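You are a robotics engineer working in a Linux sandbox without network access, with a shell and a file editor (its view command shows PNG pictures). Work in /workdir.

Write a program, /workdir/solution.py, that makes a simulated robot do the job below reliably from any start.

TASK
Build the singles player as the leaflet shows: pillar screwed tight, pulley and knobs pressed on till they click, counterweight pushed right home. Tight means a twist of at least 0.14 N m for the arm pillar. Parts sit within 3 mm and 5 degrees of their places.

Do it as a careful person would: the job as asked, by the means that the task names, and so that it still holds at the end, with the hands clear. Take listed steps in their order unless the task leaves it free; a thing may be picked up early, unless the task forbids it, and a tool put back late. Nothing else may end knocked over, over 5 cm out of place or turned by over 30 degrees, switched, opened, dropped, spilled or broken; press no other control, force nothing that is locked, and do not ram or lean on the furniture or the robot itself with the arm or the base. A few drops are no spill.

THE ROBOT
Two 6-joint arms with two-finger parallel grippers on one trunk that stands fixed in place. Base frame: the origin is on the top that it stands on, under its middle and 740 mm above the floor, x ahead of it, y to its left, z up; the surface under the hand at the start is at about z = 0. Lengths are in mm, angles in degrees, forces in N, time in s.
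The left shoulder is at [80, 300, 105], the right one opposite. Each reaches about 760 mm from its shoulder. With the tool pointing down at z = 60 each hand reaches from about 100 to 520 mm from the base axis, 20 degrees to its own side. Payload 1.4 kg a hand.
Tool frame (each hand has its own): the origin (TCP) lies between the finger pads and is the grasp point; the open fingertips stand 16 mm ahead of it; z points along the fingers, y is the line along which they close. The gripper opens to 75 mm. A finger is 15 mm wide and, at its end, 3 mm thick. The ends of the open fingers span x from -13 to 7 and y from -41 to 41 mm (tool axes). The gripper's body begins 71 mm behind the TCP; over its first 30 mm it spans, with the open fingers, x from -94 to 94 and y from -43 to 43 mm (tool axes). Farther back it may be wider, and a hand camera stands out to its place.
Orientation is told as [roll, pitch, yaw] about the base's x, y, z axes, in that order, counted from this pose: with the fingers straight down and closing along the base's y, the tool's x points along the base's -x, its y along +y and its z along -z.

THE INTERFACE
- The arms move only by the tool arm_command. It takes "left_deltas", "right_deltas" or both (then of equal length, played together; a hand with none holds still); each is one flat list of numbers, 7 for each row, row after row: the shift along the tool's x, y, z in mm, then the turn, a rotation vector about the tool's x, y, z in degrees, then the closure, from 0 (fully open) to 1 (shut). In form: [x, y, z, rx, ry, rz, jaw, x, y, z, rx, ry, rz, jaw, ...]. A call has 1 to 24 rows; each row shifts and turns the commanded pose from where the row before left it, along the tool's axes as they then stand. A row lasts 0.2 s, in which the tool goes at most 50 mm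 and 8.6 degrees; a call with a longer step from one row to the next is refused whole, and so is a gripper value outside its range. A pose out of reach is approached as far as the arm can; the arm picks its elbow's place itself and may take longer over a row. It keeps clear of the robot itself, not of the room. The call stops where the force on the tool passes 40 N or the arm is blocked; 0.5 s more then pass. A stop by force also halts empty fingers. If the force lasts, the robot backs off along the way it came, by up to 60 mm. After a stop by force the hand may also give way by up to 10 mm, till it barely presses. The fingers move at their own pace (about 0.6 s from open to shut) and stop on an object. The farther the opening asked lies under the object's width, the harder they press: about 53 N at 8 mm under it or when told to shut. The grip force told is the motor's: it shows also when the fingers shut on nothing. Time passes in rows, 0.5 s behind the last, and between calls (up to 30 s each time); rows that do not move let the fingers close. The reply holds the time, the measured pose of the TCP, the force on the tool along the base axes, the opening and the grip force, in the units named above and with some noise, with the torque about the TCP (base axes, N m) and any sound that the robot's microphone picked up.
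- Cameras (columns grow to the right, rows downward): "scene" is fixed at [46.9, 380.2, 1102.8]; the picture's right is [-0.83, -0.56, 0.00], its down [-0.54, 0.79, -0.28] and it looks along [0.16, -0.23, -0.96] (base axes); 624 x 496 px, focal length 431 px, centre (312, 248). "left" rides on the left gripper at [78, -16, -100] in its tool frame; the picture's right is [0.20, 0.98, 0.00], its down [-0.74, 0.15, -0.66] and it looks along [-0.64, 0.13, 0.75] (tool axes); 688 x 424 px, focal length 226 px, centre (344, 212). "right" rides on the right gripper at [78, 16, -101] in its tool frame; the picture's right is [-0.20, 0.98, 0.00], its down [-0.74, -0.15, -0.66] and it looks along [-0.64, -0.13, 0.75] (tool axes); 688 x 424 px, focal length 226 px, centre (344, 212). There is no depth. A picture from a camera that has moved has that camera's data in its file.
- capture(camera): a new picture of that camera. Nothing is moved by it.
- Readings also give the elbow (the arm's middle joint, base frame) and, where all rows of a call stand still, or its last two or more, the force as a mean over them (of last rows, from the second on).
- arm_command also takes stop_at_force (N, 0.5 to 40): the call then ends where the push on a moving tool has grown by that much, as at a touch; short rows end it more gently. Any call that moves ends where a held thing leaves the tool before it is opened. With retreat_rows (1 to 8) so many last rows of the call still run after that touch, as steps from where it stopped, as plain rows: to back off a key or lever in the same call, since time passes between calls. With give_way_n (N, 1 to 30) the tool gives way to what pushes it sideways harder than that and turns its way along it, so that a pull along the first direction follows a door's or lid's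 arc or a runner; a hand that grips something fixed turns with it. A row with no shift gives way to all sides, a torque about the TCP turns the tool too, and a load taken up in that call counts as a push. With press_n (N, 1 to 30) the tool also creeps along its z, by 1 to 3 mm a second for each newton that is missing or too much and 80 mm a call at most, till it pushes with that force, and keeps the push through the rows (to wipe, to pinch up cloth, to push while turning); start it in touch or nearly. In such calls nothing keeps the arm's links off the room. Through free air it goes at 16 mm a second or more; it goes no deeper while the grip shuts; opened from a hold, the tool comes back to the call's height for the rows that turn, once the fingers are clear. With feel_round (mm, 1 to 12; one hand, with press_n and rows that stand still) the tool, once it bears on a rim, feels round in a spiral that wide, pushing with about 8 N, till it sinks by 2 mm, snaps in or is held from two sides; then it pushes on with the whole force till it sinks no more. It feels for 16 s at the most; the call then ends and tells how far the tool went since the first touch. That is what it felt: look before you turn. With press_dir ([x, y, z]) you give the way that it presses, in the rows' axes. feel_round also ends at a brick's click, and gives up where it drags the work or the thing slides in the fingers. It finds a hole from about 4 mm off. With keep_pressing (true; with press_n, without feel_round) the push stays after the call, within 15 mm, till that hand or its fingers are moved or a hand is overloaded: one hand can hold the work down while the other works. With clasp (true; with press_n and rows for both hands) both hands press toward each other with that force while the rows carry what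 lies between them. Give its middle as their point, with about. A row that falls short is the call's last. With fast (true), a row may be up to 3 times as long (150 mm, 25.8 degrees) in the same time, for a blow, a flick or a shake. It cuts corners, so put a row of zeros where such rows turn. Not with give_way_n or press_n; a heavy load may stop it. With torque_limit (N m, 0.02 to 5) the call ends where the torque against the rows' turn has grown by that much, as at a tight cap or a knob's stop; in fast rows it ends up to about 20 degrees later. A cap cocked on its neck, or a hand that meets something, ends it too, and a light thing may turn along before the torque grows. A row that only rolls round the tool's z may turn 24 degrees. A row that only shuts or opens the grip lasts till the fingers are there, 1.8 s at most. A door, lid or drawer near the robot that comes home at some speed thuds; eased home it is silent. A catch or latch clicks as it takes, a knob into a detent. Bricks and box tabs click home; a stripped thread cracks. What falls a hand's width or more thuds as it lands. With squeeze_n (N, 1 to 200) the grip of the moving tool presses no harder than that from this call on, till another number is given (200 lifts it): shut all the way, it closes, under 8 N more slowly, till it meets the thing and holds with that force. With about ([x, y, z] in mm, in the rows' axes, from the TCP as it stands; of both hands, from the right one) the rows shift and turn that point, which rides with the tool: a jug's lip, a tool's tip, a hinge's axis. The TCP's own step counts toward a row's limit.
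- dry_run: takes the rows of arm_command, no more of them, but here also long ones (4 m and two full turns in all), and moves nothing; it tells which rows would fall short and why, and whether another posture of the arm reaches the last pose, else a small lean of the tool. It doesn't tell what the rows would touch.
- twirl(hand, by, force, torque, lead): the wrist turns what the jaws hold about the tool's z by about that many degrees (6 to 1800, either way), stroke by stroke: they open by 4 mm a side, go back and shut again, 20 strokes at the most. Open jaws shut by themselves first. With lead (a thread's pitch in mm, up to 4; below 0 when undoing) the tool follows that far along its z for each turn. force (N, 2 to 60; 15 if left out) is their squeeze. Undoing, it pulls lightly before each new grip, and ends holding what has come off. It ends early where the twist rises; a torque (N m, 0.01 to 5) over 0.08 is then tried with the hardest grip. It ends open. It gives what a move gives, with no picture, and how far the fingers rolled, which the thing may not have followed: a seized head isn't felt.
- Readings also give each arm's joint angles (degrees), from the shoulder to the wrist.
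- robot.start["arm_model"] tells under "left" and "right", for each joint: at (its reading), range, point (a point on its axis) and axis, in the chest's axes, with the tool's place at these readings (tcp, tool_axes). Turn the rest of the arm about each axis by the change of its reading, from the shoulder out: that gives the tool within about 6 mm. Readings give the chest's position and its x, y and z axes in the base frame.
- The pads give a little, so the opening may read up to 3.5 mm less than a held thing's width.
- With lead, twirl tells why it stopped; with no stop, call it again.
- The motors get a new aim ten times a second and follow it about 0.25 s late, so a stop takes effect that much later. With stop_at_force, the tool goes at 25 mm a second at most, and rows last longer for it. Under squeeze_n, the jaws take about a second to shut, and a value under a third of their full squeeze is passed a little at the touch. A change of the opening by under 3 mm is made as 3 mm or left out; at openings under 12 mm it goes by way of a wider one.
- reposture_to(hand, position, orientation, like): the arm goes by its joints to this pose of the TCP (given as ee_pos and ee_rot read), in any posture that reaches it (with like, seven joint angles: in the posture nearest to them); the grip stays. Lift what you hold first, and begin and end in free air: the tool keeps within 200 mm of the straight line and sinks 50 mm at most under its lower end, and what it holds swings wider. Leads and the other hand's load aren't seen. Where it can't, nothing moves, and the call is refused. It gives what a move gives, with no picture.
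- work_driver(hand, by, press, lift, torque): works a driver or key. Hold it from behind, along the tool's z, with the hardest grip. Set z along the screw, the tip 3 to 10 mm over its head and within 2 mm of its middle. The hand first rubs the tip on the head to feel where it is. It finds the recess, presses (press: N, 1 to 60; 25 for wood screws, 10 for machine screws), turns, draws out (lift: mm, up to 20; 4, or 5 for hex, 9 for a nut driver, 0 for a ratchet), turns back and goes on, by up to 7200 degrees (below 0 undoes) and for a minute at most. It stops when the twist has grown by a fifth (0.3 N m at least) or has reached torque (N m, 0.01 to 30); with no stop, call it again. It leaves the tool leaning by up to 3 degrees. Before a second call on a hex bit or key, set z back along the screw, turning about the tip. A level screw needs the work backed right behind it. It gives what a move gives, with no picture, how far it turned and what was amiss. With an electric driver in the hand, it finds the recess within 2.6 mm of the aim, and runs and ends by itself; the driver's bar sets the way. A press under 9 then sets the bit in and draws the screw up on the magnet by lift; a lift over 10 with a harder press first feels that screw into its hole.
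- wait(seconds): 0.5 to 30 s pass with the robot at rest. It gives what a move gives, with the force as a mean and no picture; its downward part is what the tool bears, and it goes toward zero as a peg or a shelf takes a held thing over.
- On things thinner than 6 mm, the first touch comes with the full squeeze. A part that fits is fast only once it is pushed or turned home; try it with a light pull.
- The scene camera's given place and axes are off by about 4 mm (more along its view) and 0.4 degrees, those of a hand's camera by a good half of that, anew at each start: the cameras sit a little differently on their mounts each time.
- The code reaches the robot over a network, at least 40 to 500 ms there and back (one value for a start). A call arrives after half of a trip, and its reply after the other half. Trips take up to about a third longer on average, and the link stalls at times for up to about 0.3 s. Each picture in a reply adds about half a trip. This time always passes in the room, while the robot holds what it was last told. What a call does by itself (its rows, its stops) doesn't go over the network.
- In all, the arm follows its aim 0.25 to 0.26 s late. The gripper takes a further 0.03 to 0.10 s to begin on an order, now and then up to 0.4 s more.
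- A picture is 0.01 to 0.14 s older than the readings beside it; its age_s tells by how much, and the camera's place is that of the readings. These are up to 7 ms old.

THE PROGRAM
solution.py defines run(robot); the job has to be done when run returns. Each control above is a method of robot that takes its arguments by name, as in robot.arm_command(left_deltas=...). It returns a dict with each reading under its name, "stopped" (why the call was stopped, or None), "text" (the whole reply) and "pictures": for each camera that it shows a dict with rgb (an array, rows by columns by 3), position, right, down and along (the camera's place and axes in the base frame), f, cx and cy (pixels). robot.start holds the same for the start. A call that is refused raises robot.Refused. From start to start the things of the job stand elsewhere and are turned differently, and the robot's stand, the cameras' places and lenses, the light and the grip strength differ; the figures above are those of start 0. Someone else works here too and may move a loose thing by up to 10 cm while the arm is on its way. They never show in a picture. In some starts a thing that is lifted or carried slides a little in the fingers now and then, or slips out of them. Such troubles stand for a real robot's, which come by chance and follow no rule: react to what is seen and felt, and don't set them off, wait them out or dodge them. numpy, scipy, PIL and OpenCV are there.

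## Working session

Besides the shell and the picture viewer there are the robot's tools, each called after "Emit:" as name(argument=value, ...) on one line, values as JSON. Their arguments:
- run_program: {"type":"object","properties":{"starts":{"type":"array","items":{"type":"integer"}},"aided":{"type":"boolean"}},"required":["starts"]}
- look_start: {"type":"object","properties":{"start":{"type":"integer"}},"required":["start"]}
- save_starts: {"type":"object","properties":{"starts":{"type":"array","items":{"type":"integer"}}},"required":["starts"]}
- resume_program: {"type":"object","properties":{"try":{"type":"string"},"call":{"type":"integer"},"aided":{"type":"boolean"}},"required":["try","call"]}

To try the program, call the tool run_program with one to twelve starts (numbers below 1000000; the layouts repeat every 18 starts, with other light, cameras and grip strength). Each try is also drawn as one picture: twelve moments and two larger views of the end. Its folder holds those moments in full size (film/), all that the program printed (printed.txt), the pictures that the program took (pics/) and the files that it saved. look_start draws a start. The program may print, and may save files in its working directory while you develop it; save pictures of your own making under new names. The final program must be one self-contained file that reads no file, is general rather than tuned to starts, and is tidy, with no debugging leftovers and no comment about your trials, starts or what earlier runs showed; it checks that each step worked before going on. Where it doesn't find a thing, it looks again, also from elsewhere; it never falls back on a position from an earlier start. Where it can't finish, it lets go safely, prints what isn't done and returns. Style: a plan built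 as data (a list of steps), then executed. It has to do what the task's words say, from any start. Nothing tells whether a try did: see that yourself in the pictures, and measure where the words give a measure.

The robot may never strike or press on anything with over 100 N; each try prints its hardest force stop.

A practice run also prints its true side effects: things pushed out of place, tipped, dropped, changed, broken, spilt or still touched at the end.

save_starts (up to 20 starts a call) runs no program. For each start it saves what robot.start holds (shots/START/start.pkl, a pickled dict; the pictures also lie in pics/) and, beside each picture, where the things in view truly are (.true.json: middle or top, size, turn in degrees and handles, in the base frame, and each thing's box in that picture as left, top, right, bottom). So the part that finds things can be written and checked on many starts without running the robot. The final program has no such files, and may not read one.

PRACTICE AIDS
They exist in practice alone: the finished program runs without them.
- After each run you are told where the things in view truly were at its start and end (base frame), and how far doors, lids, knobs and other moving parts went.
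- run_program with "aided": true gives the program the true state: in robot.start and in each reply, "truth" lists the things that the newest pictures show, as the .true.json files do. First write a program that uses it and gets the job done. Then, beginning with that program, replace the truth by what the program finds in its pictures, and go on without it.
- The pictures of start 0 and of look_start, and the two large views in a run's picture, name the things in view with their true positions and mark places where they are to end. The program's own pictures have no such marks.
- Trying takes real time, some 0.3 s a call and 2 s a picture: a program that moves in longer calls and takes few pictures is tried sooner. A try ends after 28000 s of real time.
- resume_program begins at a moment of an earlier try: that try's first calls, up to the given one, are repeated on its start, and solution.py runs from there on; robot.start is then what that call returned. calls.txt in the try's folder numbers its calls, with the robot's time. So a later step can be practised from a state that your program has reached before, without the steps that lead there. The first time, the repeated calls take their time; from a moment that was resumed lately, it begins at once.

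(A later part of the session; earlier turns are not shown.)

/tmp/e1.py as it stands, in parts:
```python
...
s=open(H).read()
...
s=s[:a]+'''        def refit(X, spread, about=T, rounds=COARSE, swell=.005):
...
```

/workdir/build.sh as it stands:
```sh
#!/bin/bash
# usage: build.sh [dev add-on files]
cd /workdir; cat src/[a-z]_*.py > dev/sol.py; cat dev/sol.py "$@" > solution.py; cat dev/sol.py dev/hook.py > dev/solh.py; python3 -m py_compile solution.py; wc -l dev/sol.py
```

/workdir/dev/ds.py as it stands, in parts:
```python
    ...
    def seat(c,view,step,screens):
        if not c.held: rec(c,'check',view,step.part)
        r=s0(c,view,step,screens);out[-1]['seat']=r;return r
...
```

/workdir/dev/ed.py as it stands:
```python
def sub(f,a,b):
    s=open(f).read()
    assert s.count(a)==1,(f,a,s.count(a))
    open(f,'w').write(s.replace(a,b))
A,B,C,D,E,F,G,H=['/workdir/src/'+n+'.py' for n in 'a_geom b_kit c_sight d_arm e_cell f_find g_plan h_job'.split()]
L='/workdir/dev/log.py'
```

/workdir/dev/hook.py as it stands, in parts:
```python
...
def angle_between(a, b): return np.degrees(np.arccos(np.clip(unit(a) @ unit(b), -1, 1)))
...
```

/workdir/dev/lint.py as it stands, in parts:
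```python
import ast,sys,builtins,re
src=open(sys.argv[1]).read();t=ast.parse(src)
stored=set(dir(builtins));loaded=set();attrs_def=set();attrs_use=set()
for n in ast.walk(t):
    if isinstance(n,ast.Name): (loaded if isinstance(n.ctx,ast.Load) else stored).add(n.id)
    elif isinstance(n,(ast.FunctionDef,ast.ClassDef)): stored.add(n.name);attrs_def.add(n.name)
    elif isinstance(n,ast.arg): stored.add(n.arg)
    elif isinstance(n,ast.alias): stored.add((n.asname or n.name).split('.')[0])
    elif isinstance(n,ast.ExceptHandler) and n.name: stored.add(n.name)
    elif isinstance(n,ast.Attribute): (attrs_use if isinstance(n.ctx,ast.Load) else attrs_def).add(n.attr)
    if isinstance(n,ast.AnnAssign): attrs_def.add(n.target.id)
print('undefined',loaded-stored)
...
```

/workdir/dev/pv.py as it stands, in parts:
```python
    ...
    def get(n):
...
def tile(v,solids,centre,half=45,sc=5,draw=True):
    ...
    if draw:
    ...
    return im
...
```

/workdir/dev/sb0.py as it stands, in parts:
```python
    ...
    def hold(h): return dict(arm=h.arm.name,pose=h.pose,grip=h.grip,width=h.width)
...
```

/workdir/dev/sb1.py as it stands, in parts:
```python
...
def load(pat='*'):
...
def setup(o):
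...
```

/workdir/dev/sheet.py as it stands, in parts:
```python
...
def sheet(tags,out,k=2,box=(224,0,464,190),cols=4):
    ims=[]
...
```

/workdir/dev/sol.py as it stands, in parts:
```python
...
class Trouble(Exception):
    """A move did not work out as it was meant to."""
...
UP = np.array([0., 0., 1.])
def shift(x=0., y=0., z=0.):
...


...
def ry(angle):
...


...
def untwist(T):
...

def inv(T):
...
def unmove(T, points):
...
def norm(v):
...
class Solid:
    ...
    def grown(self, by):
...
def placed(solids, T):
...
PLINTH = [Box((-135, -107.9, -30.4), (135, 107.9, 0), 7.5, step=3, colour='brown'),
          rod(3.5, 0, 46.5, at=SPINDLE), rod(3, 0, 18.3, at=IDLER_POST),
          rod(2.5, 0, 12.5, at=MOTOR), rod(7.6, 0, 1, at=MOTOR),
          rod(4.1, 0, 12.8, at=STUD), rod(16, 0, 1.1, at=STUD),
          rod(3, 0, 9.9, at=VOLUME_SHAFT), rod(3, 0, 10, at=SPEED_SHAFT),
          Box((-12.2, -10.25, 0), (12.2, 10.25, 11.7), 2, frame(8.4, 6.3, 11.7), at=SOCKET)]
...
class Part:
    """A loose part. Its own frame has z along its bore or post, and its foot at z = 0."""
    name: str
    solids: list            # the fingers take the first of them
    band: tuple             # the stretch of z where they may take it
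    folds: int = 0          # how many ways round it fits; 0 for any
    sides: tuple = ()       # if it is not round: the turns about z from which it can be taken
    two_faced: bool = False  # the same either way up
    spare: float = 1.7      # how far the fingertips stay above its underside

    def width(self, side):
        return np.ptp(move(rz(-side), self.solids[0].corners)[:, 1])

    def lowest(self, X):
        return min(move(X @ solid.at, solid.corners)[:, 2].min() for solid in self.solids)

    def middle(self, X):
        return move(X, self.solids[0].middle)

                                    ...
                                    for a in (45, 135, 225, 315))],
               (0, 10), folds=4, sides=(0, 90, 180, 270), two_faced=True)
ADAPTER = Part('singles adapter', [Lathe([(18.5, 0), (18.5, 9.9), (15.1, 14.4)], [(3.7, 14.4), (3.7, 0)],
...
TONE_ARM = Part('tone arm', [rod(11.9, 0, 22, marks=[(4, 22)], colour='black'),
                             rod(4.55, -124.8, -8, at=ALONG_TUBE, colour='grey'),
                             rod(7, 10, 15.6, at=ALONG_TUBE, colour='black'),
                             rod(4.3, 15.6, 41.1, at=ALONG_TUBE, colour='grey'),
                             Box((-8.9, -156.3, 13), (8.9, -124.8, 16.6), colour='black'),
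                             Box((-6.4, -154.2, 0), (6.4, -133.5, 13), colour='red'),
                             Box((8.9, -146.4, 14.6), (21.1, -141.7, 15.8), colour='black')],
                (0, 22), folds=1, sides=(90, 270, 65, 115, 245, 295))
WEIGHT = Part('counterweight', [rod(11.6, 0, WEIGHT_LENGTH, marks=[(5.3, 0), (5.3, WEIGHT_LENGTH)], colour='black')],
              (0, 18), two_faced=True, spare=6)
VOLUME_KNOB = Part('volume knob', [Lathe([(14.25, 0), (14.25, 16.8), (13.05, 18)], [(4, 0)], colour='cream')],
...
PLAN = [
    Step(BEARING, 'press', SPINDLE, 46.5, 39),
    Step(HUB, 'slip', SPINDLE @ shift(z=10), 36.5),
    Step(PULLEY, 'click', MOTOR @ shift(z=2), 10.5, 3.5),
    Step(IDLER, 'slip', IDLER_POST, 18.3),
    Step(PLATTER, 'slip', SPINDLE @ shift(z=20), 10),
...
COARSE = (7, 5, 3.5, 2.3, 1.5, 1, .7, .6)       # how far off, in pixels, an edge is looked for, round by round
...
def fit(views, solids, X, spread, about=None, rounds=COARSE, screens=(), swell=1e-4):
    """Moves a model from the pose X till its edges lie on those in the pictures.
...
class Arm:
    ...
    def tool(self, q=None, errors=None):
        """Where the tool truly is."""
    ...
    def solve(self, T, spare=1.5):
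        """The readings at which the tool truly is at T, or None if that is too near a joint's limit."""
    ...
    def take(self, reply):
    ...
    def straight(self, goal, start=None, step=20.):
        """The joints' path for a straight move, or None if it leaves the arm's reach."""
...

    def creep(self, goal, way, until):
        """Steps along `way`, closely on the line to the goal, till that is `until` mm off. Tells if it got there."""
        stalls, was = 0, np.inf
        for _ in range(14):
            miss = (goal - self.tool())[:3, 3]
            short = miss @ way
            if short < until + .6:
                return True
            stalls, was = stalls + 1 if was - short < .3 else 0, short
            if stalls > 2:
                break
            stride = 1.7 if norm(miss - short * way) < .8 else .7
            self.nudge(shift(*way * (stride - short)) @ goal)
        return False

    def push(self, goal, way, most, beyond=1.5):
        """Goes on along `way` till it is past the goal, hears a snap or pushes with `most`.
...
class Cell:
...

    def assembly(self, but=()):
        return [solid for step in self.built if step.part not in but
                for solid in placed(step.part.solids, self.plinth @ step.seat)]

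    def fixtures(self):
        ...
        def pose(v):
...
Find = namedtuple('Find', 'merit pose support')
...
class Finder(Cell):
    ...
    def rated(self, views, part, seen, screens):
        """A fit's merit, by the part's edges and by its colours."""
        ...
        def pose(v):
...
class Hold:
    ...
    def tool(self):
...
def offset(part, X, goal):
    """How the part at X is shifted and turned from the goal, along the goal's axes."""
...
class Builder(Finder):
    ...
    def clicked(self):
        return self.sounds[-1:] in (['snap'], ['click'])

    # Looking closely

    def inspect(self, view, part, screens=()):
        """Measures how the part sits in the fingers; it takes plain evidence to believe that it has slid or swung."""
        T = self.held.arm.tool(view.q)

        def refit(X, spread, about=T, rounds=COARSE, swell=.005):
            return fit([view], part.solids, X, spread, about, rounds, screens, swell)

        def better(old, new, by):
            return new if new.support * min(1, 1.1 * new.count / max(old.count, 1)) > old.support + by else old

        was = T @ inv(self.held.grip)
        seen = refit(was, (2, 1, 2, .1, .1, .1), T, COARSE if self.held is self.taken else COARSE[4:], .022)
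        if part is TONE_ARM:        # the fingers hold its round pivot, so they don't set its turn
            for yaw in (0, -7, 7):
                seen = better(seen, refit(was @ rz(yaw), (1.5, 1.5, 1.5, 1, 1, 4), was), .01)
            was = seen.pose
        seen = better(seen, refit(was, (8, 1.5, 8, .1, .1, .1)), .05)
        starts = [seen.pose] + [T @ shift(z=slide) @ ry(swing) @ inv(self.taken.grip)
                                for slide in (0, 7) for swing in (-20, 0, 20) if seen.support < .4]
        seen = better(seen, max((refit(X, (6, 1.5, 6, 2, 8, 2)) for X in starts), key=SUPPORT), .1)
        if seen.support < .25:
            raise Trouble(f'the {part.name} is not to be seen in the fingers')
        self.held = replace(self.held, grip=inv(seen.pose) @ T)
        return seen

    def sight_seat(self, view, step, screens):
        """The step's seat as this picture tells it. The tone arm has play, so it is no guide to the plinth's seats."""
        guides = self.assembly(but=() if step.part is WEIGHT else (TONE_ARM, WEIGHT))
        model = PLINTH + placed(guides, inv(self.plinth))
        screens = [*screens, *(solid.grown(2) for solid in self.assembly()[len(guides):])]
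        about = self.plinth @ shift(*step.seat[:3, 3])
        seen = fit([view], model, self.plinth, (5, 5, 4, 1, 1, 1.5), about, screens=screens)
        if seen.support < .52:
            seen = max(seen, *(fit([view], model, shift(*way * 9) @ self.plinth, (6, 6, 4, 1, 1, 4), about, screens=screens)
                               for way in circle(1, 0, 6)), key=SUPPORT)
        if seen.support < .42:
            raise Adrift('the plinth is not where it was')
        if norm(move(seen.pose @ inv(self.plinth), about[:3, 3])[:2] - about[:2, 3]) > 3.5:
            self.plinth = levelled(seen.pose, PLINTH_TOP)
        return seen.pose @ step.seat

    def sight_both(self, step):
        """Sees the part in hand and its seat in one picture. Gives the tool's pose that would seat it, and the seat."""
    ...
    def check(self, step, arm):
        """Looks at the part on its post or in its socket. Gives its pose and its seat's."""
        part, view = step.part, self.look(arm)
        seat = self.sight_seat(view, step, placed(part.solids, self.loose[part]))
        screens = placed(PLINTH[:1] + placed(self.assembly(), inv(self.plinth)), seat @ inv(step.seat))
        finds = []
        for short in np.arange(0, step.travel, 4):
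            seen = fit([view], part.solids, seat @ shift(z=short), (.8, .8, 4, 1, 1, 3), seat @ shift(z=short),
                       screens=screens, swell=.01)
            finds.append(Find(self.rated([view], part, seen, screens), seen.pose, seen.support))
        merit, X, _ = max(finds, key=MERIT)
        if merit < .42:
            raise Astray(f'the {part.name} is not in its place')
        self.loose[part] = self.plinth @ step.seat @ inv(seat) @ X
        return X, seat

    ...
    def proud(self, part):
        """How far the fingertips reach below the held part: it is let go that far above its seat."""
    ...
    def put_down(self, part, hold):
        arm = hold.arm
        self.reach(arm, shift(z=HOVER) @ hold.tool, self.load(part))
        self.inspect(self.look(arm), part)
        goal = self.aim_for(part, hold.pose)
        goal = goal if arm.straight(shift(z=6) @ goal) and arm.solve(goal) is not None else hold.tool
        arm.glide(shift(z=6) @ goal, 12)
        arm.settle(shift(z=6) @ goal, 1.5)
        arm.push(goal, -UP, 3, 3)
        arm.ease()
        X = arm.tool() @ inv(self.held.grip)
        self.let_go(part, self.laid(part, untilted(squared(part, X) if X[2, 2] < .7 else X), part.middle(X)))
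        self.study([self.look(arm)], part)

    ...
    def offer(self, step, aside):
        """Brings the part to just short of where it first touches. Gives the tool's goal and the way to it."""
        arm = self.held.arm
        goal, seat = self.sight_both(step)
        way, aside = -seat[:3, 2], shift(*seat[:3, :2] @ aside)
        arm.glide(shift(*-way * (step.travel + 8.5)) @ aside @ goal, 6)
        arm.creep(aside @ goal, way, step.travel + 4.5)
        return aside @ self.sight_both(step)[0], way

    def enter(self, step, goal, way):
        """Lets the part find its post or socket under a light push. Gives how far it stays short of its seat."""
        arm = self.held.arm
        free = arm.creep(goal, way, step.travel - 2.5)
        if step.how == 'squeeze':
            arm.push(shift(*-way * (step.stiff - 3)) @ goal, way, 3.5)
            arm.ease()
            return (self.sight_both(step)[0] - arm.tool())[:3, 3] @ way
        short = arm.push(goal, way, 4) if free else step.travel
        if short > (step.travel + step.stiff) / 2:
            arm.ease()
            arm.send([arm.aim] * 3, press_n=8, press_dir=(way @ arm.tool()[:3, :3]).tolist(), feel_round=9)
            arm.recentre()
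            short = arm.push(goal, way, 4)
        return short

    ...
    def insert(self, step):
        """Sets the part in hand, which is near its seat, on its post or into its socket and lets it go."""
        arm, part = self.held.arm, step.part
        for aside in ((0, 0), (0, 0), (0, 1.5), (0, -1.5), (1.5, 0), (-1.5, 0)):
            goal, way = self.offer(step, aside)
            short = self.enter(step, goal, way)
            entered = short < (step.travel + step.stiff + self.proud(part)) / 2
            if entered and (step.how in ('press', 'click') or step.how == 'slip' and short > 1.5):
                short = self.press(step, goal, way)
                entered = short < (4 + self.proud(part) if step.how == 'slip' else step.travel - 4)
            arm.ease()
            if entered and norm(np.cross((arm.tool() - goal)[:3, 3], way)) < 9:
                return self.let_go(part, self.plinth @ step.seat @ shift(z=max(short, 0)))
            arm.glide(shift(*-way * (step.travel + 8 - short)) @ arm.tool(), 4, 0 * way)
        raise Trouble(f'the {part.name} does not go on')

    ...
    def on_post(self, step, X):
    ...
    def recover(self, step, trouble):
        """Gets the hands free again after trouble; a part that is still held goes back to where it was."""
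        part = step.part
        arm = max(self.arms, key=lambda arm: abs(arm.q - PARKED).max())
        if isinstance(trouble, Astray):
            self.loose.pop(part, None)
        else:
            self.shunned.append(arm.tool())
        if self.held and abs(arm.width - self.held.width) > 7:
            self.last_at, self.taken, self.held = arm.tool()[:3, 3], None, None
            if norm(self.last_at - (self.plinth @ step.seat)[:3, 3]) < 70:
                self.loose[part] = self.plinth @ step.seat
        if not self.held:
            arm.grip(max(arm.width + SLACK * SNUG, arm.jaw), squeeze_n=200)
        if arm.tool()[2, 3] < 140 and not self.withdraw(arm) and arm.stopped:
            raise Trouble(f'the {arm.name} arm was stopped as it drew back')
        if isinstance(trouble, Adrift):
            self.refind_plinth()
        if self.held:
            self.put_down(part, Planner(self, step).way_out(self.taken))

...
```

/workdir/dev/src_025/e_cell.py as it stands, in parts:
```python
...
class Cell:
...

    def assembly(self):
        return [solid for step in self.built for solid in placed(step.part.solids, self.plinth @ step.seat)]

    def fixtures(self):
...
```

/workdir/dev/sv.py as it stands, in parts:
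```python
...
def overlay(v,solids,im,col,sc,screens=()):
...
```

```bash
cd /workdir; export OMP_NUM_THREADS=1 OPENBLAS_NUM_THREADS=1; cat > dev/sb2.py <<'E'
from sb1 import *
run,n0,n1=sys.argv[1],int(sys.argv[2]),int(sys.argv[3])
o=next(o for o in load(run) if o['n']==n0);d=pickle.load(open(f'/workdir/runs/{run}/data.pkl','rb'))
c,v,st=setup(o);c.look=lambda arm:v;goal,seat=c.sight_both(st);arm=v.arm;G=inv(c.held.grip);q0=arm.q
for i in range(n0-1,n1):
    name,k,r,_=d['log'][i]
    if 't' not in r or name=='capture': 
        t=[t for t in r.get('truth') or [] if t['name']==st.part.name];print(i+1,name,t and (t[0]['centre'],t[0]['tilt']));continue
    arm.take(r);X=arm.tool()@G
    print(i+1,name,len(k.get(arm.name+'_deltas',[]))//7,'pos',unmove(seat,X[:3,3]).round(1),'rot',untwist(inv(goal)@arm.tool())[3:].round(1),'dq',(arm.q-q0).round(2),'f',(np.array(r[arm.name+'_force'])@seat[:3,:3]).round(0));q0=arm.q
E
cd dev; python3 sb2.py 025_start94 636 646; python3 sb2.py 025_start94 654 665;  python3 sb2.py 025_start96 640 653; python3 sb2.py 025_start96 711 729
```

```text
636 capture ([494.0, 51.0, 88.0], 89)
637 arm_command 1 pos [ 0.3 -0.2 30.4] rot [-1.   1.1  0.3] dq [-0.07  0.11 -0.27 -0.06 -1.39 -0.21] f [ 4.  4. -9.]
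638 arm_command 1 pos [ 1.7  0.8 28.3] rot [-0.8  1.6  0.3] dq [-0.04 -0.11  0.23  0.45 -0.12 -0.24] f [ 2.  1. -5.]
639 arm_command 1 pos [-0.3 -0.3 26.9] rot [-1.2  1.9  0.3] dq [ 0.09 -0.01 -0.1   0.1  -0.48  0.15] f [ 1.  2. -3.]
640 arm_command 1 pos [ 1.5  0.1 25.7] rot [-1.   2.3  0.4] dq [-0.16  0.01 -0.05  0.53 -0.15 -0.15] f [-1. -0.  0.]
641 arm_command 1 pos [ 0.1 -0.2 24.5] rot [-1.4  2.6  0.4] dq [ 0.06  0.08 -0.12  0.13 -0.46  0.01] f [ 2.  2. -5.]
642 arm_command 1 pos [ 0.2 -0.2 23.3] rot [-1.3  2.8  0.4] dq [ 0.03 -0.08  0.06  0.25 -0.05 -0.03] f [ 1.  1. -2.]
643 arm_command 1 pos [ 0.1 -0.1 23.2] rot [-1.3  2.8  0.4] dq [ 0.02 -0.02  0.06 -0.04  0.01  0.01] f [ 1.  0. -2.]
644 arm_command 3 pos [ 1.2  3.2 25.1] rot [ 0.2 -0.8  0. ] dq [ 0.87 -3.38  6.66 -5.68  3.85  0.92] f [-5. -2. 15.]
645 arm_command 2 pos [ 1.4  3.5 25.4] rot [ 0.4 -1.   0. ] dq [ 0.03 -0.13  0.31 -0.29  0.25  0.04] f [-2.  1.  3.]
646 capture ([488.0, 52.0, 86.0], 91)
654 capture ([492.0, 54.0, 90.0], 89)
655 arm_command 1 pos [ 0.  -0.2 26.6] rot [0.4 1.9 0.1] dq [ 0.2  -0.09 -0.05  0.75  0.08  0.08] f [-2. -1.  3.]
656 arm_command 1 pos [ 0.9  0.2 24.8] rot [0.4 2.5 0.3] dq [-0.09  0.19 -0.38  0.77 -0.35 -0.12] f [ 0. -1.  1.]
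657 arm_command 1 pos [ 0.2 -0.2 24.2] rot [0.1 2.7 0.1] dq [-0.03  0.01 -0.01 -0.02 -0.45 -0.22] f [ 2.  2. -5.]
658 arm_command 1 pos [ 0.6  0.6 23.5] rot [0.1 2.9 0.1] dq [-0.05 -0.1   0.35 -0.09 -0.12  0.01] f [-5. -3. 12.]
659 arm_command 1 pos [-0.4  0.5 23.6] rot [-0.3  3.   0.1] dq [ 0.01  0.02  0.07 -0.25 -0.29 -0.03] f [-3. -3.  7.]
660 arm_command 1 pos [-0.3  0.9 23.6] rot [-0.2  3.  -0. ] dq [ 0.02  0.12 -0.2   0.15  0.04 -0.09] f [ 0.  1. -2.]
661 arm_command 1 pos [ 0.1  0.6 23.6] rot [-0.1  3.  -0. ] dq [-0.01  0.02 -0.14  0.18  0.08 -0.03] f [ 1.  3. -5.]
662 arm_command 4 pos [ 1.   4.9 23.3] rot [ 0.4 -0.3  0. ] dq [ 0.61 -4.64  9.63 -7.64  2.65  1.24] f [-2. -1.  8.]
663 arm_command 4 pos [ 0.5  5.3 22.3] rot [-0.4 -1.4 -0. ] dq [ 0.06 -2.    4.12 -3.57 -0.02  0.32] f [-5. -2. 15.]
664 arm_command 2 pos [ 0.6  6.4 23.4] rot [-0.5 -1.6 -0. ] dq [-0.05  0.    0.33 -0.55  0.05 -0.  ] f [ 0.  1. -0.]
665 capture ([488.0, 51.0, 84.0], 91)
640 capture ([452.0, 147.0, 89.0], 89)
641 arm_command 1 pos [ 0.3  0.4 30.3] rot [0.5 1.6 0. ] dq [-0.   -0.01 -0.   -0.2   0.46  0.04] f [ 3. -2.  3.]
642 arm_command 1 pos [ 0.1  1.1 28.8] rot [ 0.5  1.9 -0.1] dq [ 0.02 -0.12  0.34  0.03  0.31 -0.1 ] f [ 1. -3.  1.]
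643 arm_command 1 pos [-0.1  1.2 27.6] rot [ 0.4  2.3 -0.1] dq [-0.01  0.18 -0.41  0.59  0.16  0.04] f [-4.  4. -5.]
644 arm_command 1 pos [ 0.7 -5.8 28.6] rot [ 0.8  1.9 -0. ] dq [-0.   -0.01 -1.31  0.7   0.05  0.02] f [-2.  2. -4.]
645 arm_command 1 pos [-0.4  4.  28. ] rot [0.5 2.2 0.3] dq [ 0.05 -0.2   2.35 -1.63  0.    0.4 ] f [ 4. -2.  5.]
646 arm_command 1 pos [-0.9 -0.7 27.6] rot [0.3 2.3 0.1] dq [-0.    0.2  -1.5   1.41 -0.08 -0.11] f [-4.  2. -6.]
647 arm_command 1 pos [-0.7 -0.6 27.4] rot [ 0.3  2.3 -0.3] dq [ 0.01 -0.03  0.12 -0.05  0.06 -0.4 ] f [-5.  4. -8.]
648 arm_command 1 pos [-0.8 -0.9 27.3] rot [ 0.3  2.3 -0.3] dq [ 0.   -0.04 -0.    0.04  0.    0.  ] f [-1.  1. -2.]
649 arm_command 1 pos [-0.8 -0.9 27.3] rot [ 0.3  2.3 -0.3] dq [0. 0. 0. 0. 0. 0.] f [-0.  1. -3.]
650 arm_command 4 pos [-2.4  5.3 25.5] rot [-0.6  0.2 -0.2] dq [-0.68 -2.98  6.71 -4.62 -2.59 -0.64] f [ 4. -1.  9.]
651 arm_command 4 pos [-2.7  6.6 24.6] rot [ 0.2 -1.1 -0.5] dq [-0.12 -2.48  5.35 -4.42 -0.46 -0.57] f [ 4. -0. 10.]
652 arm_command 2 pos [-3.   6.3 25.8] rot [ 0.3 -1.3 -0.5] dq [ 0.1   0.08 -0.14 -0.07  0.01  0.04] f [1. 1. 3.]
653 capture ([448.0, 144.0, 84.0], 91)
711 capture ([454.0, 148.0, 90.0], 89)
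712 arm_command 1 pos [ 0.3  3.1 30.3] rot [-0.1  1.4 -0.3] dq [ 0.03  0.02  0.45 -0.17  0.32  0.12] f [-5.  4. -7.]
713 arm_command 1 pos [ 0.9 -1.2 30.9] rot [ 0.4  1.3 -0.2] dq [ 0.06 -0.09 -0.53  0.2   0.32  0.01] f [ 3. -2.  3.]
714 arm_command 1 pos [ 0.3 -1.3 29.7] rot [-0.2  1.3 -0.2] dq [-0.17  0.11 -0.55  0.87 -0.51 -0.02] f [-0.  1. -1.]
715 arm_command 1 pos [ 1.3  0.4 28.8] rot [-0.5  1.2 -0. ] dq [-0.26 -0.05  0.37 -0.24 -0.49 -0.05] f [-3.  2. -3.]
716 arm_command 1 pos [ 0.9  0.  28.6] rot [-0.3  1.5  0.2] dq [ 0.13  0.12 -0.28  0.23  0.47  0.35] f [-2.  2. -3.]
717 arm_command 1 pos [ 1.4 -0.3 28.1] rot [-0.1  1.7  0.4] dq [-0.01  0.04 -0.09  0.03  0.26  0.21] f [ 2. -1.  2.]
718 arm_command 1 pos [ 1.7 -0.  26.6] rot [0.1 2.1 0.3] dq [ 0.02 -0.04  0.16  0.07  0.44 -0.05] f [-2.  0. -1.]
719 arm_command 1 pos [ 1.6  1.9 26.3] rot [-0.   2.2 -0.2] dq [ 0.04 -0.04  0.5  -0.3   0.06 -0.4 ] f [ 3. -2.  6.]
720 arm_command 1 pos [-0.2  0.4 24.5] rot [-0.5  2.6 -0.3] dq [ 0.02  0.02 -0.66  1.27 -0.03 -0.01] f [-6.  4. -7.]
721 arm_command 1 pos [ 0.1 -0.8 23.9] rot [-0.3  2.8 -0.3] dq [ 0.02  0.09 -0.41  0.37  0.26 -0.03] f [-4.  3. -4.]
722 arm_command 1 pos [ 1.1 -1.1 23.5] rot [-0.3  2.6 -0.1] dq [-0.17 -0.14  0.2  -0.24 -0.22  0.09] f [ 5. -3.  7.]
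723 arm_command 1 pos [ 0.6  1.7 24.1] rot [-0.9  2.2  0.4] dq [-0.18  0.1   0.19 -0.17 -0.8   0.35] f [-4.  3. -8.]
724 arm_command 1 pos [-0.5  1.  25.4] rot [-0.9  2.2 -0. ] dq [ 0.2   0.04 -0.19  0.15  0.06 -0.27] f [-2.  1. -5.]
725 arm_command 1 pos [ 1.5  0.3 24.6] rot [-0.5  2.3  0.1] dq [-0.11 -0.08  0.2  -0.41  0.33 -0.  ] f [-4.  4. -7.]
726 arm_command 4 pos [ 2.   0.5 22.5] rot [ 0.4  0.  -0.1] dq [-0.48 -3.79  7.63 -6.12 -1.29 -0.96] f [ 3. -2.  6.]
727 arm_command 4 pos [3.2 0.9 9.7] rot [ 0.3  1.1 -0.2] dq [-0.76 -1.89  3.17 -0.56  0.27 -0.6 ] f [-0. -1.  2.]
728 arm_command 2 pos [ 2.4  0.6 10.8] rot [ 0.2  1.  -0.2] dq [ 0.09  0.11 -0.3   0.21 -0.13  0.06] f [-3.  2. -4.]
729 capture ([456.0, 127.0, 90.0], 89)
```

```bash
cd /workdir; export OMP_NUM_THREADS=1; cat > dev/gy.py <<'E'
from pv import *
import glob,pickle,collections
class F0:
    start=pickle.load(open('/workdir/shots/0/start.pkl','rb'));Refused=Exception
c=Builder(F0);rows=[]
for f in sorted(glob.glob(sys.argv[1] if len(sys.argv)>1 else '/workdir/runs/02[345]_start*/log.txt')):
    L=open(f).read().split('\n');way=None
    for i,l in enumerate(L):
        m=re.search(r'\] plan (.*?) (left|right) (final|to .*?) cost \[(.*?)\] q \[(.*?)\] \[(.*?)\]',l)
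        if m:
            way=None
            if m[3]=='final' and 'weight' not in m[1]: part=m[1];way=-c.arms[m[2]=='right'].tool(np.array(m[6].split(),float))[2,:3]
        if ' check ' in l: way=None
        m=re.search(r'push (\d+) short (\S+) miss \[(.*?)\]',l)
        if m and way is not None and m[1]=='4' and ' enter ' in L[i+1]:
            st=next(s for s in PLAN if s.part.name==part);v=np.array(m[3].split(),float)[:3]
            if float(m[2])<(st.travel+st.stiff)/2: rows.append((round(norm(np.cross(v,way)),1),part,f.split('/')[-2],l.strip()[:90]))
rows.sort(reverse=True);print(len(rows),np.percentile([r[0] for r in rows],[50,90,99]))
for r in rows[:12]: print(*r)
E
cd dev; python3 gy.py; grep -n "checkpoint" ../runs/025_start94/log.txt | tail -4;  grep -n "checkpoint" ../runs/025_start96/log.txt | tail -4; sed -n 617,621p ../runs/025_start94/calls.txt | cut -c1-150
```

```text
366 [1.2  2.5  4.02]
10.1 speed knob 025_start102 [702] push 4 short 5.6 miss [-10.7   4.5   2.8  -0.3  -1.1   0.3] f [-2.9, -7.2, -0.8]
5.5 brass bearing 025_start96 [141] push 4 short 41.6 miss [-10.4   1.4 -39.5  -0.2  -0.5   0. ] f [2.8, 3.1, 7.5]
4.8 arm rest 023_start64 [765] push 4 short 5.7 miss [-5.5  2.  -1.6 -0.6 -0.5  0.6] f [0.5, -0.4, 5.8]
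4.6 arm rest 024_start87 [809] push 4 short -1.1 miss [ 3.9 -2.2 -1.8 -0.2 -0.4  0.1] f [0.7, 1.4, 2.2]
3.7 arm rest 025_start91 [497] push 4 short 0.5 miss [-2.4 -0.2  2.8  0.1 -0.5  0. ] f [5.9, 3.6, 6.7]
3.6 volume knob 025_start111 [844] push 4 short -0.7 miss [-0.4  3.4  1.8 -0.1 -0.3 -0.2] f [1.5, 2.8, 8.4]
3.6 speed knob 024_start76 [1337] push 4 short 0.9 miss [-0.1 -3.6 -0.2  0.1  0.  -0.1] f [-1.3, 0.0, 3.3]
3.4 volume knob 024_start87 [958] push 4 short -1.2 miss [-2.2 -1.8  2.5  0.2  0.   0. ] f [-0.3, 1.1, 6.2]
3.4 tone arm 023_start63 [847] push 4 short -1.6 miss [-3.6 -0.7  1.8 -0.1 -0.1  0. ] f [2.1, 0.6, 6.8]
3.4 brass bearing 025_start105 [149] push 4 short 39.7 miss [ -4.6   0.5 -38.9   0.1  -0.9  -0.2] f [-1.2, -0.7, 8.6]
3.4 arm rest 025_start100 [540] push 4 short -2.0 miss [-1.2 -2.2  3.   1.  -0.9 -0.4] f [-3.4, -6.3, -0.1]
3.2 volume knob 025_start90 [665] push 4 short 1.0 miss [-3.1 -0.7  0.4  0.6 -0.4 -0.3] f [-4.3, -5.7, 2.4]
171:== checkpoint 584: built 8
186:== checkpoint 619: built 9
249:== checkpoint 758: built 10
267:== checkpoint 802: built 11
176:== checkpoint 565: built 8
191:== checkpoint 595: built 9
254:== checkpoint 749: built 10
271:== checkpoint 786: built 11
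617 913.4 s arm_command
618 915.1 s arm_command
619 915.2 s capture
620 916.2 s dry_run
621 921.3 s arm_command
```

```bash
cd /workdir; export OMP_NUM_THREADS=1 OPENBLAS_NUM_THREADS=1; python3 - <<'E'
import sys; sys.path.insert(0,'dev')
from ed import *
sub(D,'''    def creep(self, goal, way, until):''','''    def off_line(self, goal, way):
        """How far the tool is beside the line that leads along `way` to the goal."""
        return norm(np.cross((self.tool() - goal)[:3, 3], way))

    def creep(self, goal, way, until):''')
sub(H,'''            entered = short < (step.travel + step.stiff + self.proud(part)) / 2
''','''            entered = short < (step.travel + step.stiff + self.proud(part)) / 2 and arm.off_line(goal, way) < 7
''')
sub(H,'''            if entered and norm(np.cross((arm.tool() - goal)[:3, 3], way)) < 9:''','''            if entered and arm.off_line(goal, way) < 9:''')
sub(H,'''        if step.how == 'squeeze':
            arm.push(shift(*-way * (step.stiff - 3)) @ goal, way, 3.5)
''','''        if step.how == 'squeeze':       # turning the hand now would shake the weight off the tube's end
            if free:
                arm.creep(goal, way, step.stiff + 1.5)
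            arm.push(shift(*(goal - arm.tool())[:3, 3] - way * (step.stiff - 3)) @ arm.tool(), way, 3.5)
''')
sub(H,'''for slide in (0, 7) for swing in (-20, 0, 20) if seen.support < .4]''','''for slide in (0, 7) for swing in range(-60, 61, 20) if seen.support < .52]''')
E
./build.sh dev/hook.py dev/log.py; cd dev; cat > sb3.py <<'E'
from sb1 import *
S=[]
for o in load():
    c,v,st=setup(o);part=st.part;S.append(o['sup'])
    if o['sup']>.56: continue
    r=c.inspect(v,part,placed(PLINTH,c.plinth)+c.assembly() if o['both'] else ())
    T=v.arm.tool();print(o['run'][9:],o['n'],o['part'],round(o['sup'],2),'->',round(r.support,2),untwist(inv(T)@r.pose@c.taken.grip).round(1),'tilt',round(angle_between(r.pose[:3,2],UP)),'true',o['truth'][part.name]['tilt'])
print(np.percentile(S,[1,5,25,50]))
E
python3 sb3.py; python3 sb1.py "speed"
```

```text
2174 dev/sol.py
100 638 counterweight 0.55 -> 0.55 [ 0.7 -0.7 -1.3  0.   0.1  0. ] tilt 90 true 89
102 713 speed knob 0.47 -> 0.64 [  6.5  -1.   -7.7   0.2 -27.4  -0.1] tilt 30 true 57
102 723 speed knob 0.46 -> 0.62 [ 0.3 -0.3 -6.5 -0.3 15.1  0.4] tilt 15 true 60
[0.59 0.67 0.74 0.78]
92 739 speed knob err [ 3.  -1.7 -1.1] true [ 1.4 -5.7 31. ]
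92 749 speed knob err [ 2.3 -1.1 -1.3] true [-1.6  0.3 23. ]
speed knob 29 rms lat 1.26 mean [-0.2 -0.1 -0.2] sd [1.1 0.6 0.8]
```

```bash
cd /workdir/dev; export OMP_NUM_THREADS=1 OPENBLAS_NUM_THREADS=1; cat > sb4.py <<'E'
from sb1 import *
ims=[]
for o in load('025_start102'):
    if o['n'] not in (713,723): continue
    c,v,st=setup(o);part=st.part;T=v.arm.tool();R=[]
    for sw in range(-80,81,20):
        for dx in (-5,0,5):
            for dz in (-7,0,7):
                X=T@shift(dx,0,dz)@ry(sw)@inv(c.taken.grip);f=fit([v],part.solids,X,(6,1.5,6,2,8,2),T,COARSE,(),.005);R.append((round(f.support,2),f.count,sw,dx,dz,untwist(inv(T)@f.pose@c.taken.grip).round(0),round(angle_between(f.pose[:3,2],UP)),f.pose))
    R.sort(key=lambda r:-r[0])
    for r in R[:6]: print(r[:-1])
    ims.append(tile(v,placed(part.solids,R[0][-1]),T[:3,3],35,6))
sheet(ims,2)
E
python3 sb4.py
```

```text
(np.float64(0.77), 149, 60, -5, -7, array([-12.,  -1.,  -1.,   0.,  60.,  -1.]), 57)
(np.float64(0.77), 149, 60, 0, -7, array([-12.,  -1.,  -1.,   0.,  60.,  -1.]), 57)
(np.float64(0.77), 144, 80, -5, 7, array([-12.,  -1.,  -0.,   0.,  60.,  -1.]), 57)
(np.float64(0.77), 148, 80, 0, 0, array([-12.,  -1.,  -0.,   0.,  60.,  -1.]), 57)
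(np.float64(0.76), 147, 60, -5, 0, array([-12.,  -1.,  -0.,   0.,  60.,  -1.]), 57)
(np.float64(0.65), 99, -20, 5, -7, array([  7.,  -1.,  -8.,   0., -27.,  -0.]), 30)
(np.float64(0.77), 148, 60, -5, -7, array([-12.,  -1.,  -1.,   0.,  59.,  -1.]), 60)
(np.float64(0.77), 147, 60, -5, 0, array([-12.,  -1.,  -0.,   0.,  59.,  -1.]), 60)
(np.float64(0.77), 148, 60, 0, -7, array([-12.,  -1.,  -1.,   0.,  59.,  -1.]), 60)
(np.float64(0.77), 145, 80, -5, 7, array([-12.,  -1.,  -0.,   0.,  60.,  -1.]), 60)
(np.float64(0.77), 147, 80, 0, 0, array([-12.,  -1.,  -0.,   0.,  60.,  -1.]), 60)
(np.float64(0.67), 154, 80, -5, -7, array([-10.,  -0.,  -1.,  -0.,  76.,   1.]), 76)
```

```bash
cd /workdir; export OMP_NUM_THREADS=1 OPENBLAS_NUM_THREADS=1; python3 - <<'E'
import sys; sys.path.insert(0,'dev')
from ed import *
sub(H,'''        starts = [seen.pose] + [T @ shift(z=slide) @ ry(swing) @ inv(self.taken.grip)
                                for slide in (0, 7) for swing in range(-60, 61, 20) if seen.support < .52]
''','''        pivot = shift(*part.middle(inv(self.taken.grip)))
        starts = [seen.pose] + [T @ shift(z=slide) @ pivot @ ry(swing) @ inv(self.taken.grip @ pivot)
                                for slide in (0, 7) for swing in range(-60, 61, 20) if seen.support < .52]
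''')
E
./build.sh dev/hook.py dev/log.py; cd dev; python3 sb3.py
```

```text
2175 dev/sol.py
100 638 counterweight 0.55 -> 0.55 [ 0.7 -0.7 -1.3  0.   0.1  0. ] tilt 90 true 89
102 713 speed knob 0.47 -> 0.76 [-12.1  -0.9  -0.    0.4  59.6  -0.8] tilt 57 true 57
102 723 speed knob 0.46 -> 0.46 [-2.7  0.4  0.6 -0.  -0.   0. ] tilt 0 true 60
[0.59 0.67 0.74 0.78]
```

```bash
cd /workdir; export OMP_NUM_THREADS=1 OPENBLAS_NUM_THREADS=1; python3 - <<'E'
import sys; sys.path.insert(0,'dev')
from ed import *
sub(H,'''        return self.sounds[-1:] in (['snap'], ['click'])
''','''        return self.sounds[-1:] in (['snap'], ['click'])

    @property
    def swung(self):
        """Whether the part in hand has turned in the fingers by more than the hand can safely make up for."""
        return norm(untwist(inv(self.taken.grip) @ self.held.grip)[3:]) > 25
''')
sub(H,'''        goal = goal if arm.straight(shift(z=6) @ goal) and arm.solve(goal) is not None else hold.tool
''','''        if self.swung or not arm.straight(shift(z=6) @ goal) or arm.solve(goal) is None:
            goal = hold.tool
''')
sub(H,'''        goal, seat = self.sight_both(step)
        way, aside =''','''        goal, seat = self.sight_both(step)
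        if self.swung:
            raise Trouble(f'the {step.part.name} has swung in the fingers')
        way, aside =''')
sub(H,'''            finds.append(Find(self.rated([view], part, seen, screens), seen.pose, seen.support))
''','''            possible = offset(part, seen.pose, seat)[2] > -3.5
            finds.append(Find(self.rated([view], part, seen, screens) * possible, seen.pose, seen.support))
''')
sub(H,'''        if isinstance(trouble, Astray):
            self.loose.pop(part, None)
        else:
            self.shunned.append(arm.tool())
''','''        if not isinstance(trouble, Astray):
            self.shunned.append(arm.tool())
        doubtful = len(self.shunned) > 1 and part in self.loose and not self.on_post(step, self.loose[part])
        if isinstance(trouble, Astray) or doubtful:
            self.loose.pop(part, None)
''')
E
./build.sh dev/hook.py dev/log.py; python3 dev/lint.py dev/sol.py; cat runs/02[345]_start*/log.txt | grep " check " | grep -v GONE | python3 -c "
import sys,re
z=[(float(re.search(r'merit \[.*?\] \[(.*?)\]',l)[1].split()[2]),l.strip()[:120]) for l in sys.stdin if re.search(r'merit \[.*?\] \[(.*?)\]',l)]
z.sort();print(len(z));[print(l) for _,l in z[:8]]"
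```

```text
2185 dev/sol.py
undefined set()
unused ['_']
attributes never set ['LEVELS', 'PITCH']
long lines []
605
[742 t1267] check knob merit [0.57 0.47] [  0.8   1.  -10.6   0.7  -0.7   0. ] fast False  TRUE rel[ 20.2 -12.7  -1. ] y
[184 t414] check hub merit [0.65 0.53] [ 0.8 -0.5 -8.9 -0.2  0.1  0. ] fast False  TRUE rel[  0.1  -0.5 -10. ] yaw 149.0
[332 t670] check platter merit [0.81 0.77] [ 0.1 -0.1 -6.7  4.9  4.9  0.6] fast False  TRUE rel[ 1.1 -0.3 -7. ] yaw -103
[771 t1092] check knob merit [0.87 0.8 ] [ 1.2 -0.7 -2.9  0.2  0.6  0. ] fast False  TRUE rel[0.2 0.3 0. ] yaw 54.0 tilt
[1346 t1459] check knob merit [0.85 0.77] [ 0.4  0.4 -1.4 -0.4 -0.3  0. ] fast False  TRUE rel[ 0.5 -0.5  0. ] yaw -124.
[235 t484] check wheel merit [0.91 0.89] [-0.2 -0.3 -1.3 -0.2  0.8  0. ] fast False  TRUE rel[-1.2 -0.7  0.4] yaw 24.0 t
[252 t430] check wheel merit [0.88 0.89] [ 0.   0.  -1.2 -0.1  0.9  0. ] fast False  TRUE rel[0.1 0.5 0.4] yaw -80.0 til
[276 t391] check wheel merit [0.9  0.87] [-0.1  0.1 -1.2  1.  -0.1  0. ] fast False  TRUE rel[-0.3  0.   0.4] yaw -6.0 t
```

```bash
cd /workdir; export OMP_NUM_THREADS=1 OPENBLAS_NUM_THREADS=1; sed -i 's/\[2\] > -3.5$/[2] > -5/' src/h_job.py; grep -n "possible" src/h_job.py; ./build.sh dev/hook.py dev/log.py; cd dev; cat > sb5.py <<'E'
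from sb1 import *
from sv import overlay
ims=[]
for a in sys.argv[1:]:
    run,n=a.split(':');o=next(o for o in load(run) if o['n']==int(n));c,v,st=setup(o);c.look=lambda arm:v;P0=c.plinth
    goal,seat=c.sight_both(st);P=seat@inv(st.seat);held=placed(c.load(st.part),v.arm.tool())
    im=cv2.resize(v.rgb[...,::-1],None,fx=2,fy=2,interpolation=cv2.INTER_CUBIC)
    overlay(v,placed(PLINTH+placed(c.assembly(),inv(c.plinth)),P),im,(0,255,0),2,held);overlay(v,held,im,(255,0,255),2)
    print(a,untwist(inv(P0@st.seat)@seat));ims.append(im[:560])
sheet(ims,1)
E
python3 sb5.py 025_start92:739 025_start100:522
```

```text
101:            possible = offset(part, seen.pose, seat)[2] > -5
102:            finds.append(Find(self.rated([view], part, seen, screens) * possible, seen.pose, seen.support))
2185 dev/sol.py
025_start92:739 [-2.89  1.23  0.92 -0.27 -0.02 -1.71]
025_start100:522 [ 2.85 -0.72 -0.24  0.35 -0.39  0.3 ]
```

View /workdir/dev/v.png

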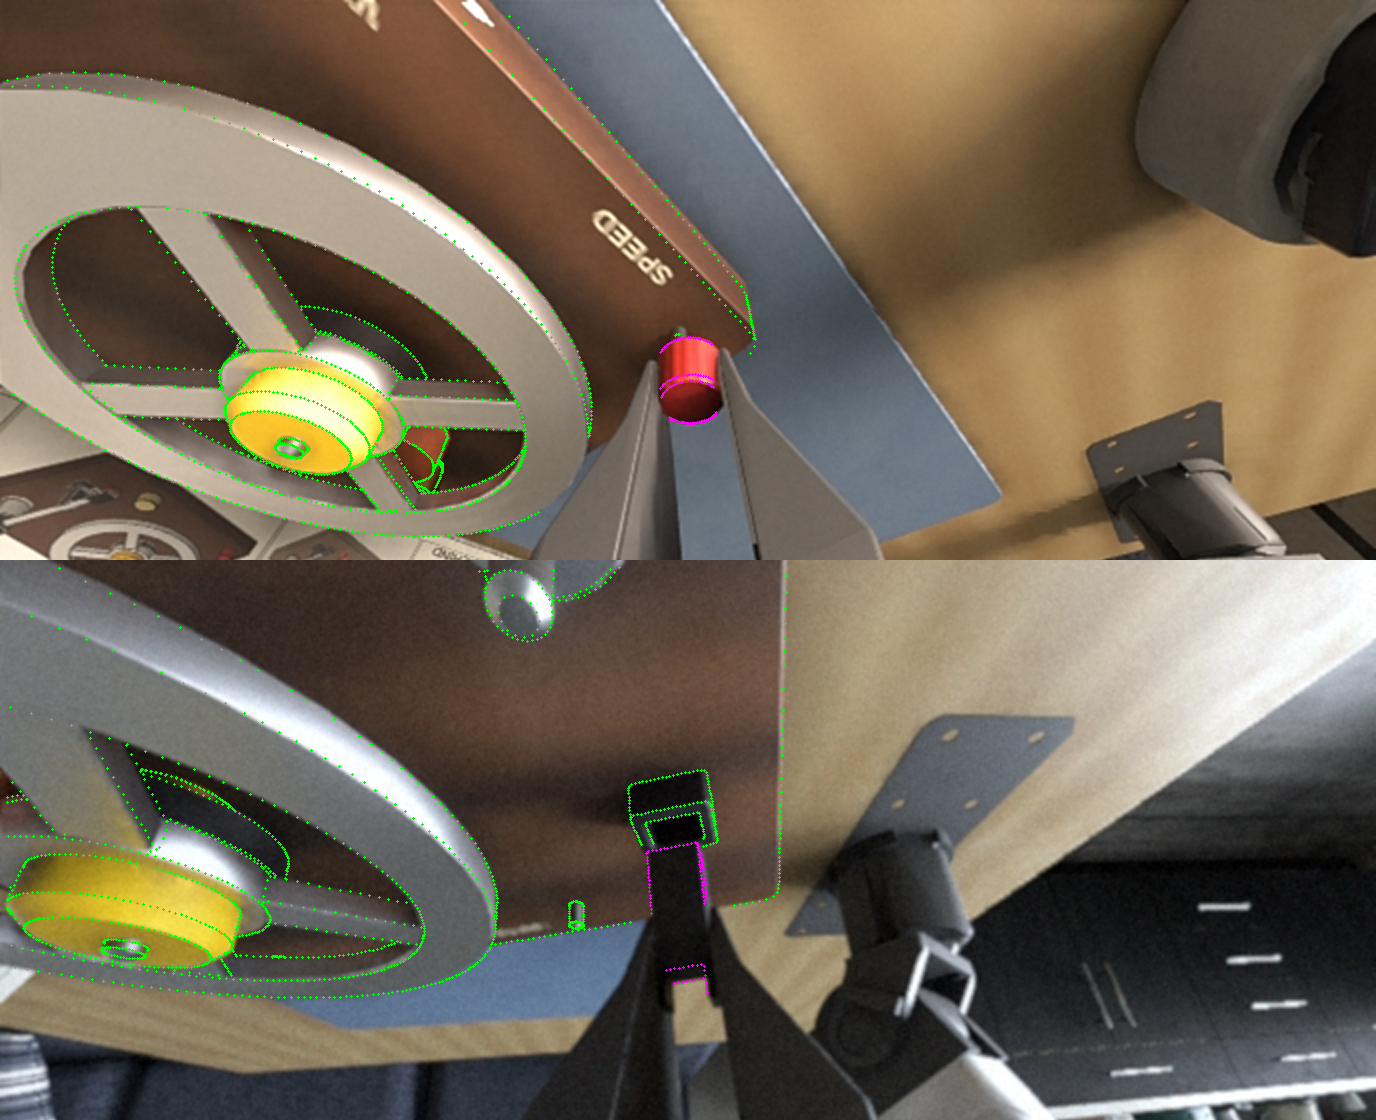

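```bash
cd /workdir; export OMP_NUM_THREADS=1 OPENBLAS_NUM_THREADS=1; python3 - <<'E'
import sys; sys.path.insert(0,'dev')
from ed import *
sub(E,'''    def assembly(self, but=()):
        return [solid for step in self.built if step.part not in but
                for solid in placed(step.part.solids, self.plinth @ step.seat)]
''','''    def assembly(self):
        return [solid for step in self.built for solid in placed(step.part.solids, self.plinth @ step.seat)]
''')
sub(H,'''        """The step's seat as this picture tells it. The tone arm has play, so it is no guide to the plinth's seats."""
        guides = self.assembly(but=() if step.part is WEIGHT else (TONE_ARM, WEIGHT))
        model = PLINTH + placed(guides, inv(self.plinth))
        screens = [*screens, *(solid.grown(2) for solid in self.assembly()[len(guides):])]
''','''        """The step's seat as this picture tells it. What has play is no guide to it, unless it bears the seat."""
        model, screens = list(PLINTH), list(screens)
        for done in self.built:
            solids = done.part.solids
            steady = len(solids) - done.part.swinging * ((done.part, step.part) != (TONE_ARM, WEIGHT))
            model += placed(solids[:steady], done.seat)
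            screens += [solid.grown(2) for solid in placed(solids[steady:], self.plinth @ done.seat)]
''')
sub(B,'''    spare: float = 1.7      # how far the fingertips stay above its underside
''','''    spare: float = 1.7      # how far the fingertips stay above its underside
    swinging: int = 0       # how many of its last solids shift with the play that it has when it is built in
''')
sub(B,'''folds=4, sides=(0, 90, 180, 270), two_faced=True)''','''folds=4, sides=(0, 90, 180, 270), two_faced=True, swinging=4)''')
sub(B,'''sides=(90, 270, 65, 115, 245, 295))''','''sides=(90, 270, 65, 115, 245, 295), swinging=6)''')
sub(B,'''two_faced=True, spare=6)''','''two_faced=True, spare=6, swinging=1)''')
E
./build.sh dev/hook.py dev/log.py; cd dev; python3 sb1.py "adapter|pillar|rest|tone|weight|knob"
```

```text
2188 dev/sol.py
100 522 arm rest err [-0.9 -3.2 -1.2] true [-0.1  0.6 45. ]
102 723 speed knob err [-9.5  3.7 -4.1] true [ 8.3 -6.3 24. ]
91 469 arm rest err [ 1.9 -1.7 -0.6] true [-3.6  5.4 45. ]
96 729 counterweight err [3.2 1.2 3.3] true [-0.2  0.  17.3]
singles adapter 24 rms lat 1.36 mean [-0.1  0.6  0.1] sd [0.8 0.9 0.5]
arm pillar 24 rms lat 1.27 mean [ 0.7  0.4 -0.5] sd [0.8 0.6 0.7]
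arm rest 24 rms lat 1.37 mean [ 0.4 -0.3 -0.3] sd [0.8 1.  0.4]
tone arm 24 rms lat 1.12 mean [ 0.7  0.  -0.1] sd [0.5 0.7 0.6]
counterweight 60 rms lat 1.05 mean [0.6 0.1 1.2] sd [0.7 0.6 0.9]
volume knob 30 rms lat 1.03 mean [ 0.1 -0.3  0.2] sd [0.7 0.7 0.5]
speed knob 29 rms lat 2.1 mean [-0.7  0.2 -0.2] sd [1.8 0.8 0.8]
```

```bash
cd /workdir && cat build.sh && ./build.sh dev/hook.py dev/log.py && python3 dev/lint.py dev/sol.py; wc -l src/* solution.py; ls runs | tail -20
```

```text
#!/bin/bash
# usage: build.sh [dev add-on files]
cd /workdir; cat src/[a-z]_*.py > dev/sol.py; cat dev/sol.py "$@" > solution.py; cat dev/sol.py dev/hook.py > dev/solh.py; python3 -m py_compile solution.py; wc -l dev/sol.py
2188 dev/sol.py
undefined set()
unused ['_']
attributes never set ['LEVELS', 'PITCH']
long lines []
   277 src/a_geom.py
   142 src/b_kit.py
   204 src/c_sight.py
   314 src/d_arm.py
   300 src/e_cell.py
   249 src/f_find.py
   246 src/g_plan.py
   456 src/h_job.py
  2366 solution.py
  4554 total
024_start82
024_start83
024_start84
024_start85
024_start87
024_start88
024_start89
024_start93
025_start100
025_start102
025_start103
025_start105
025_start106
025_start107
025_start111
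025_start90
025_start91
025_start92
025_start94
025_start96
```

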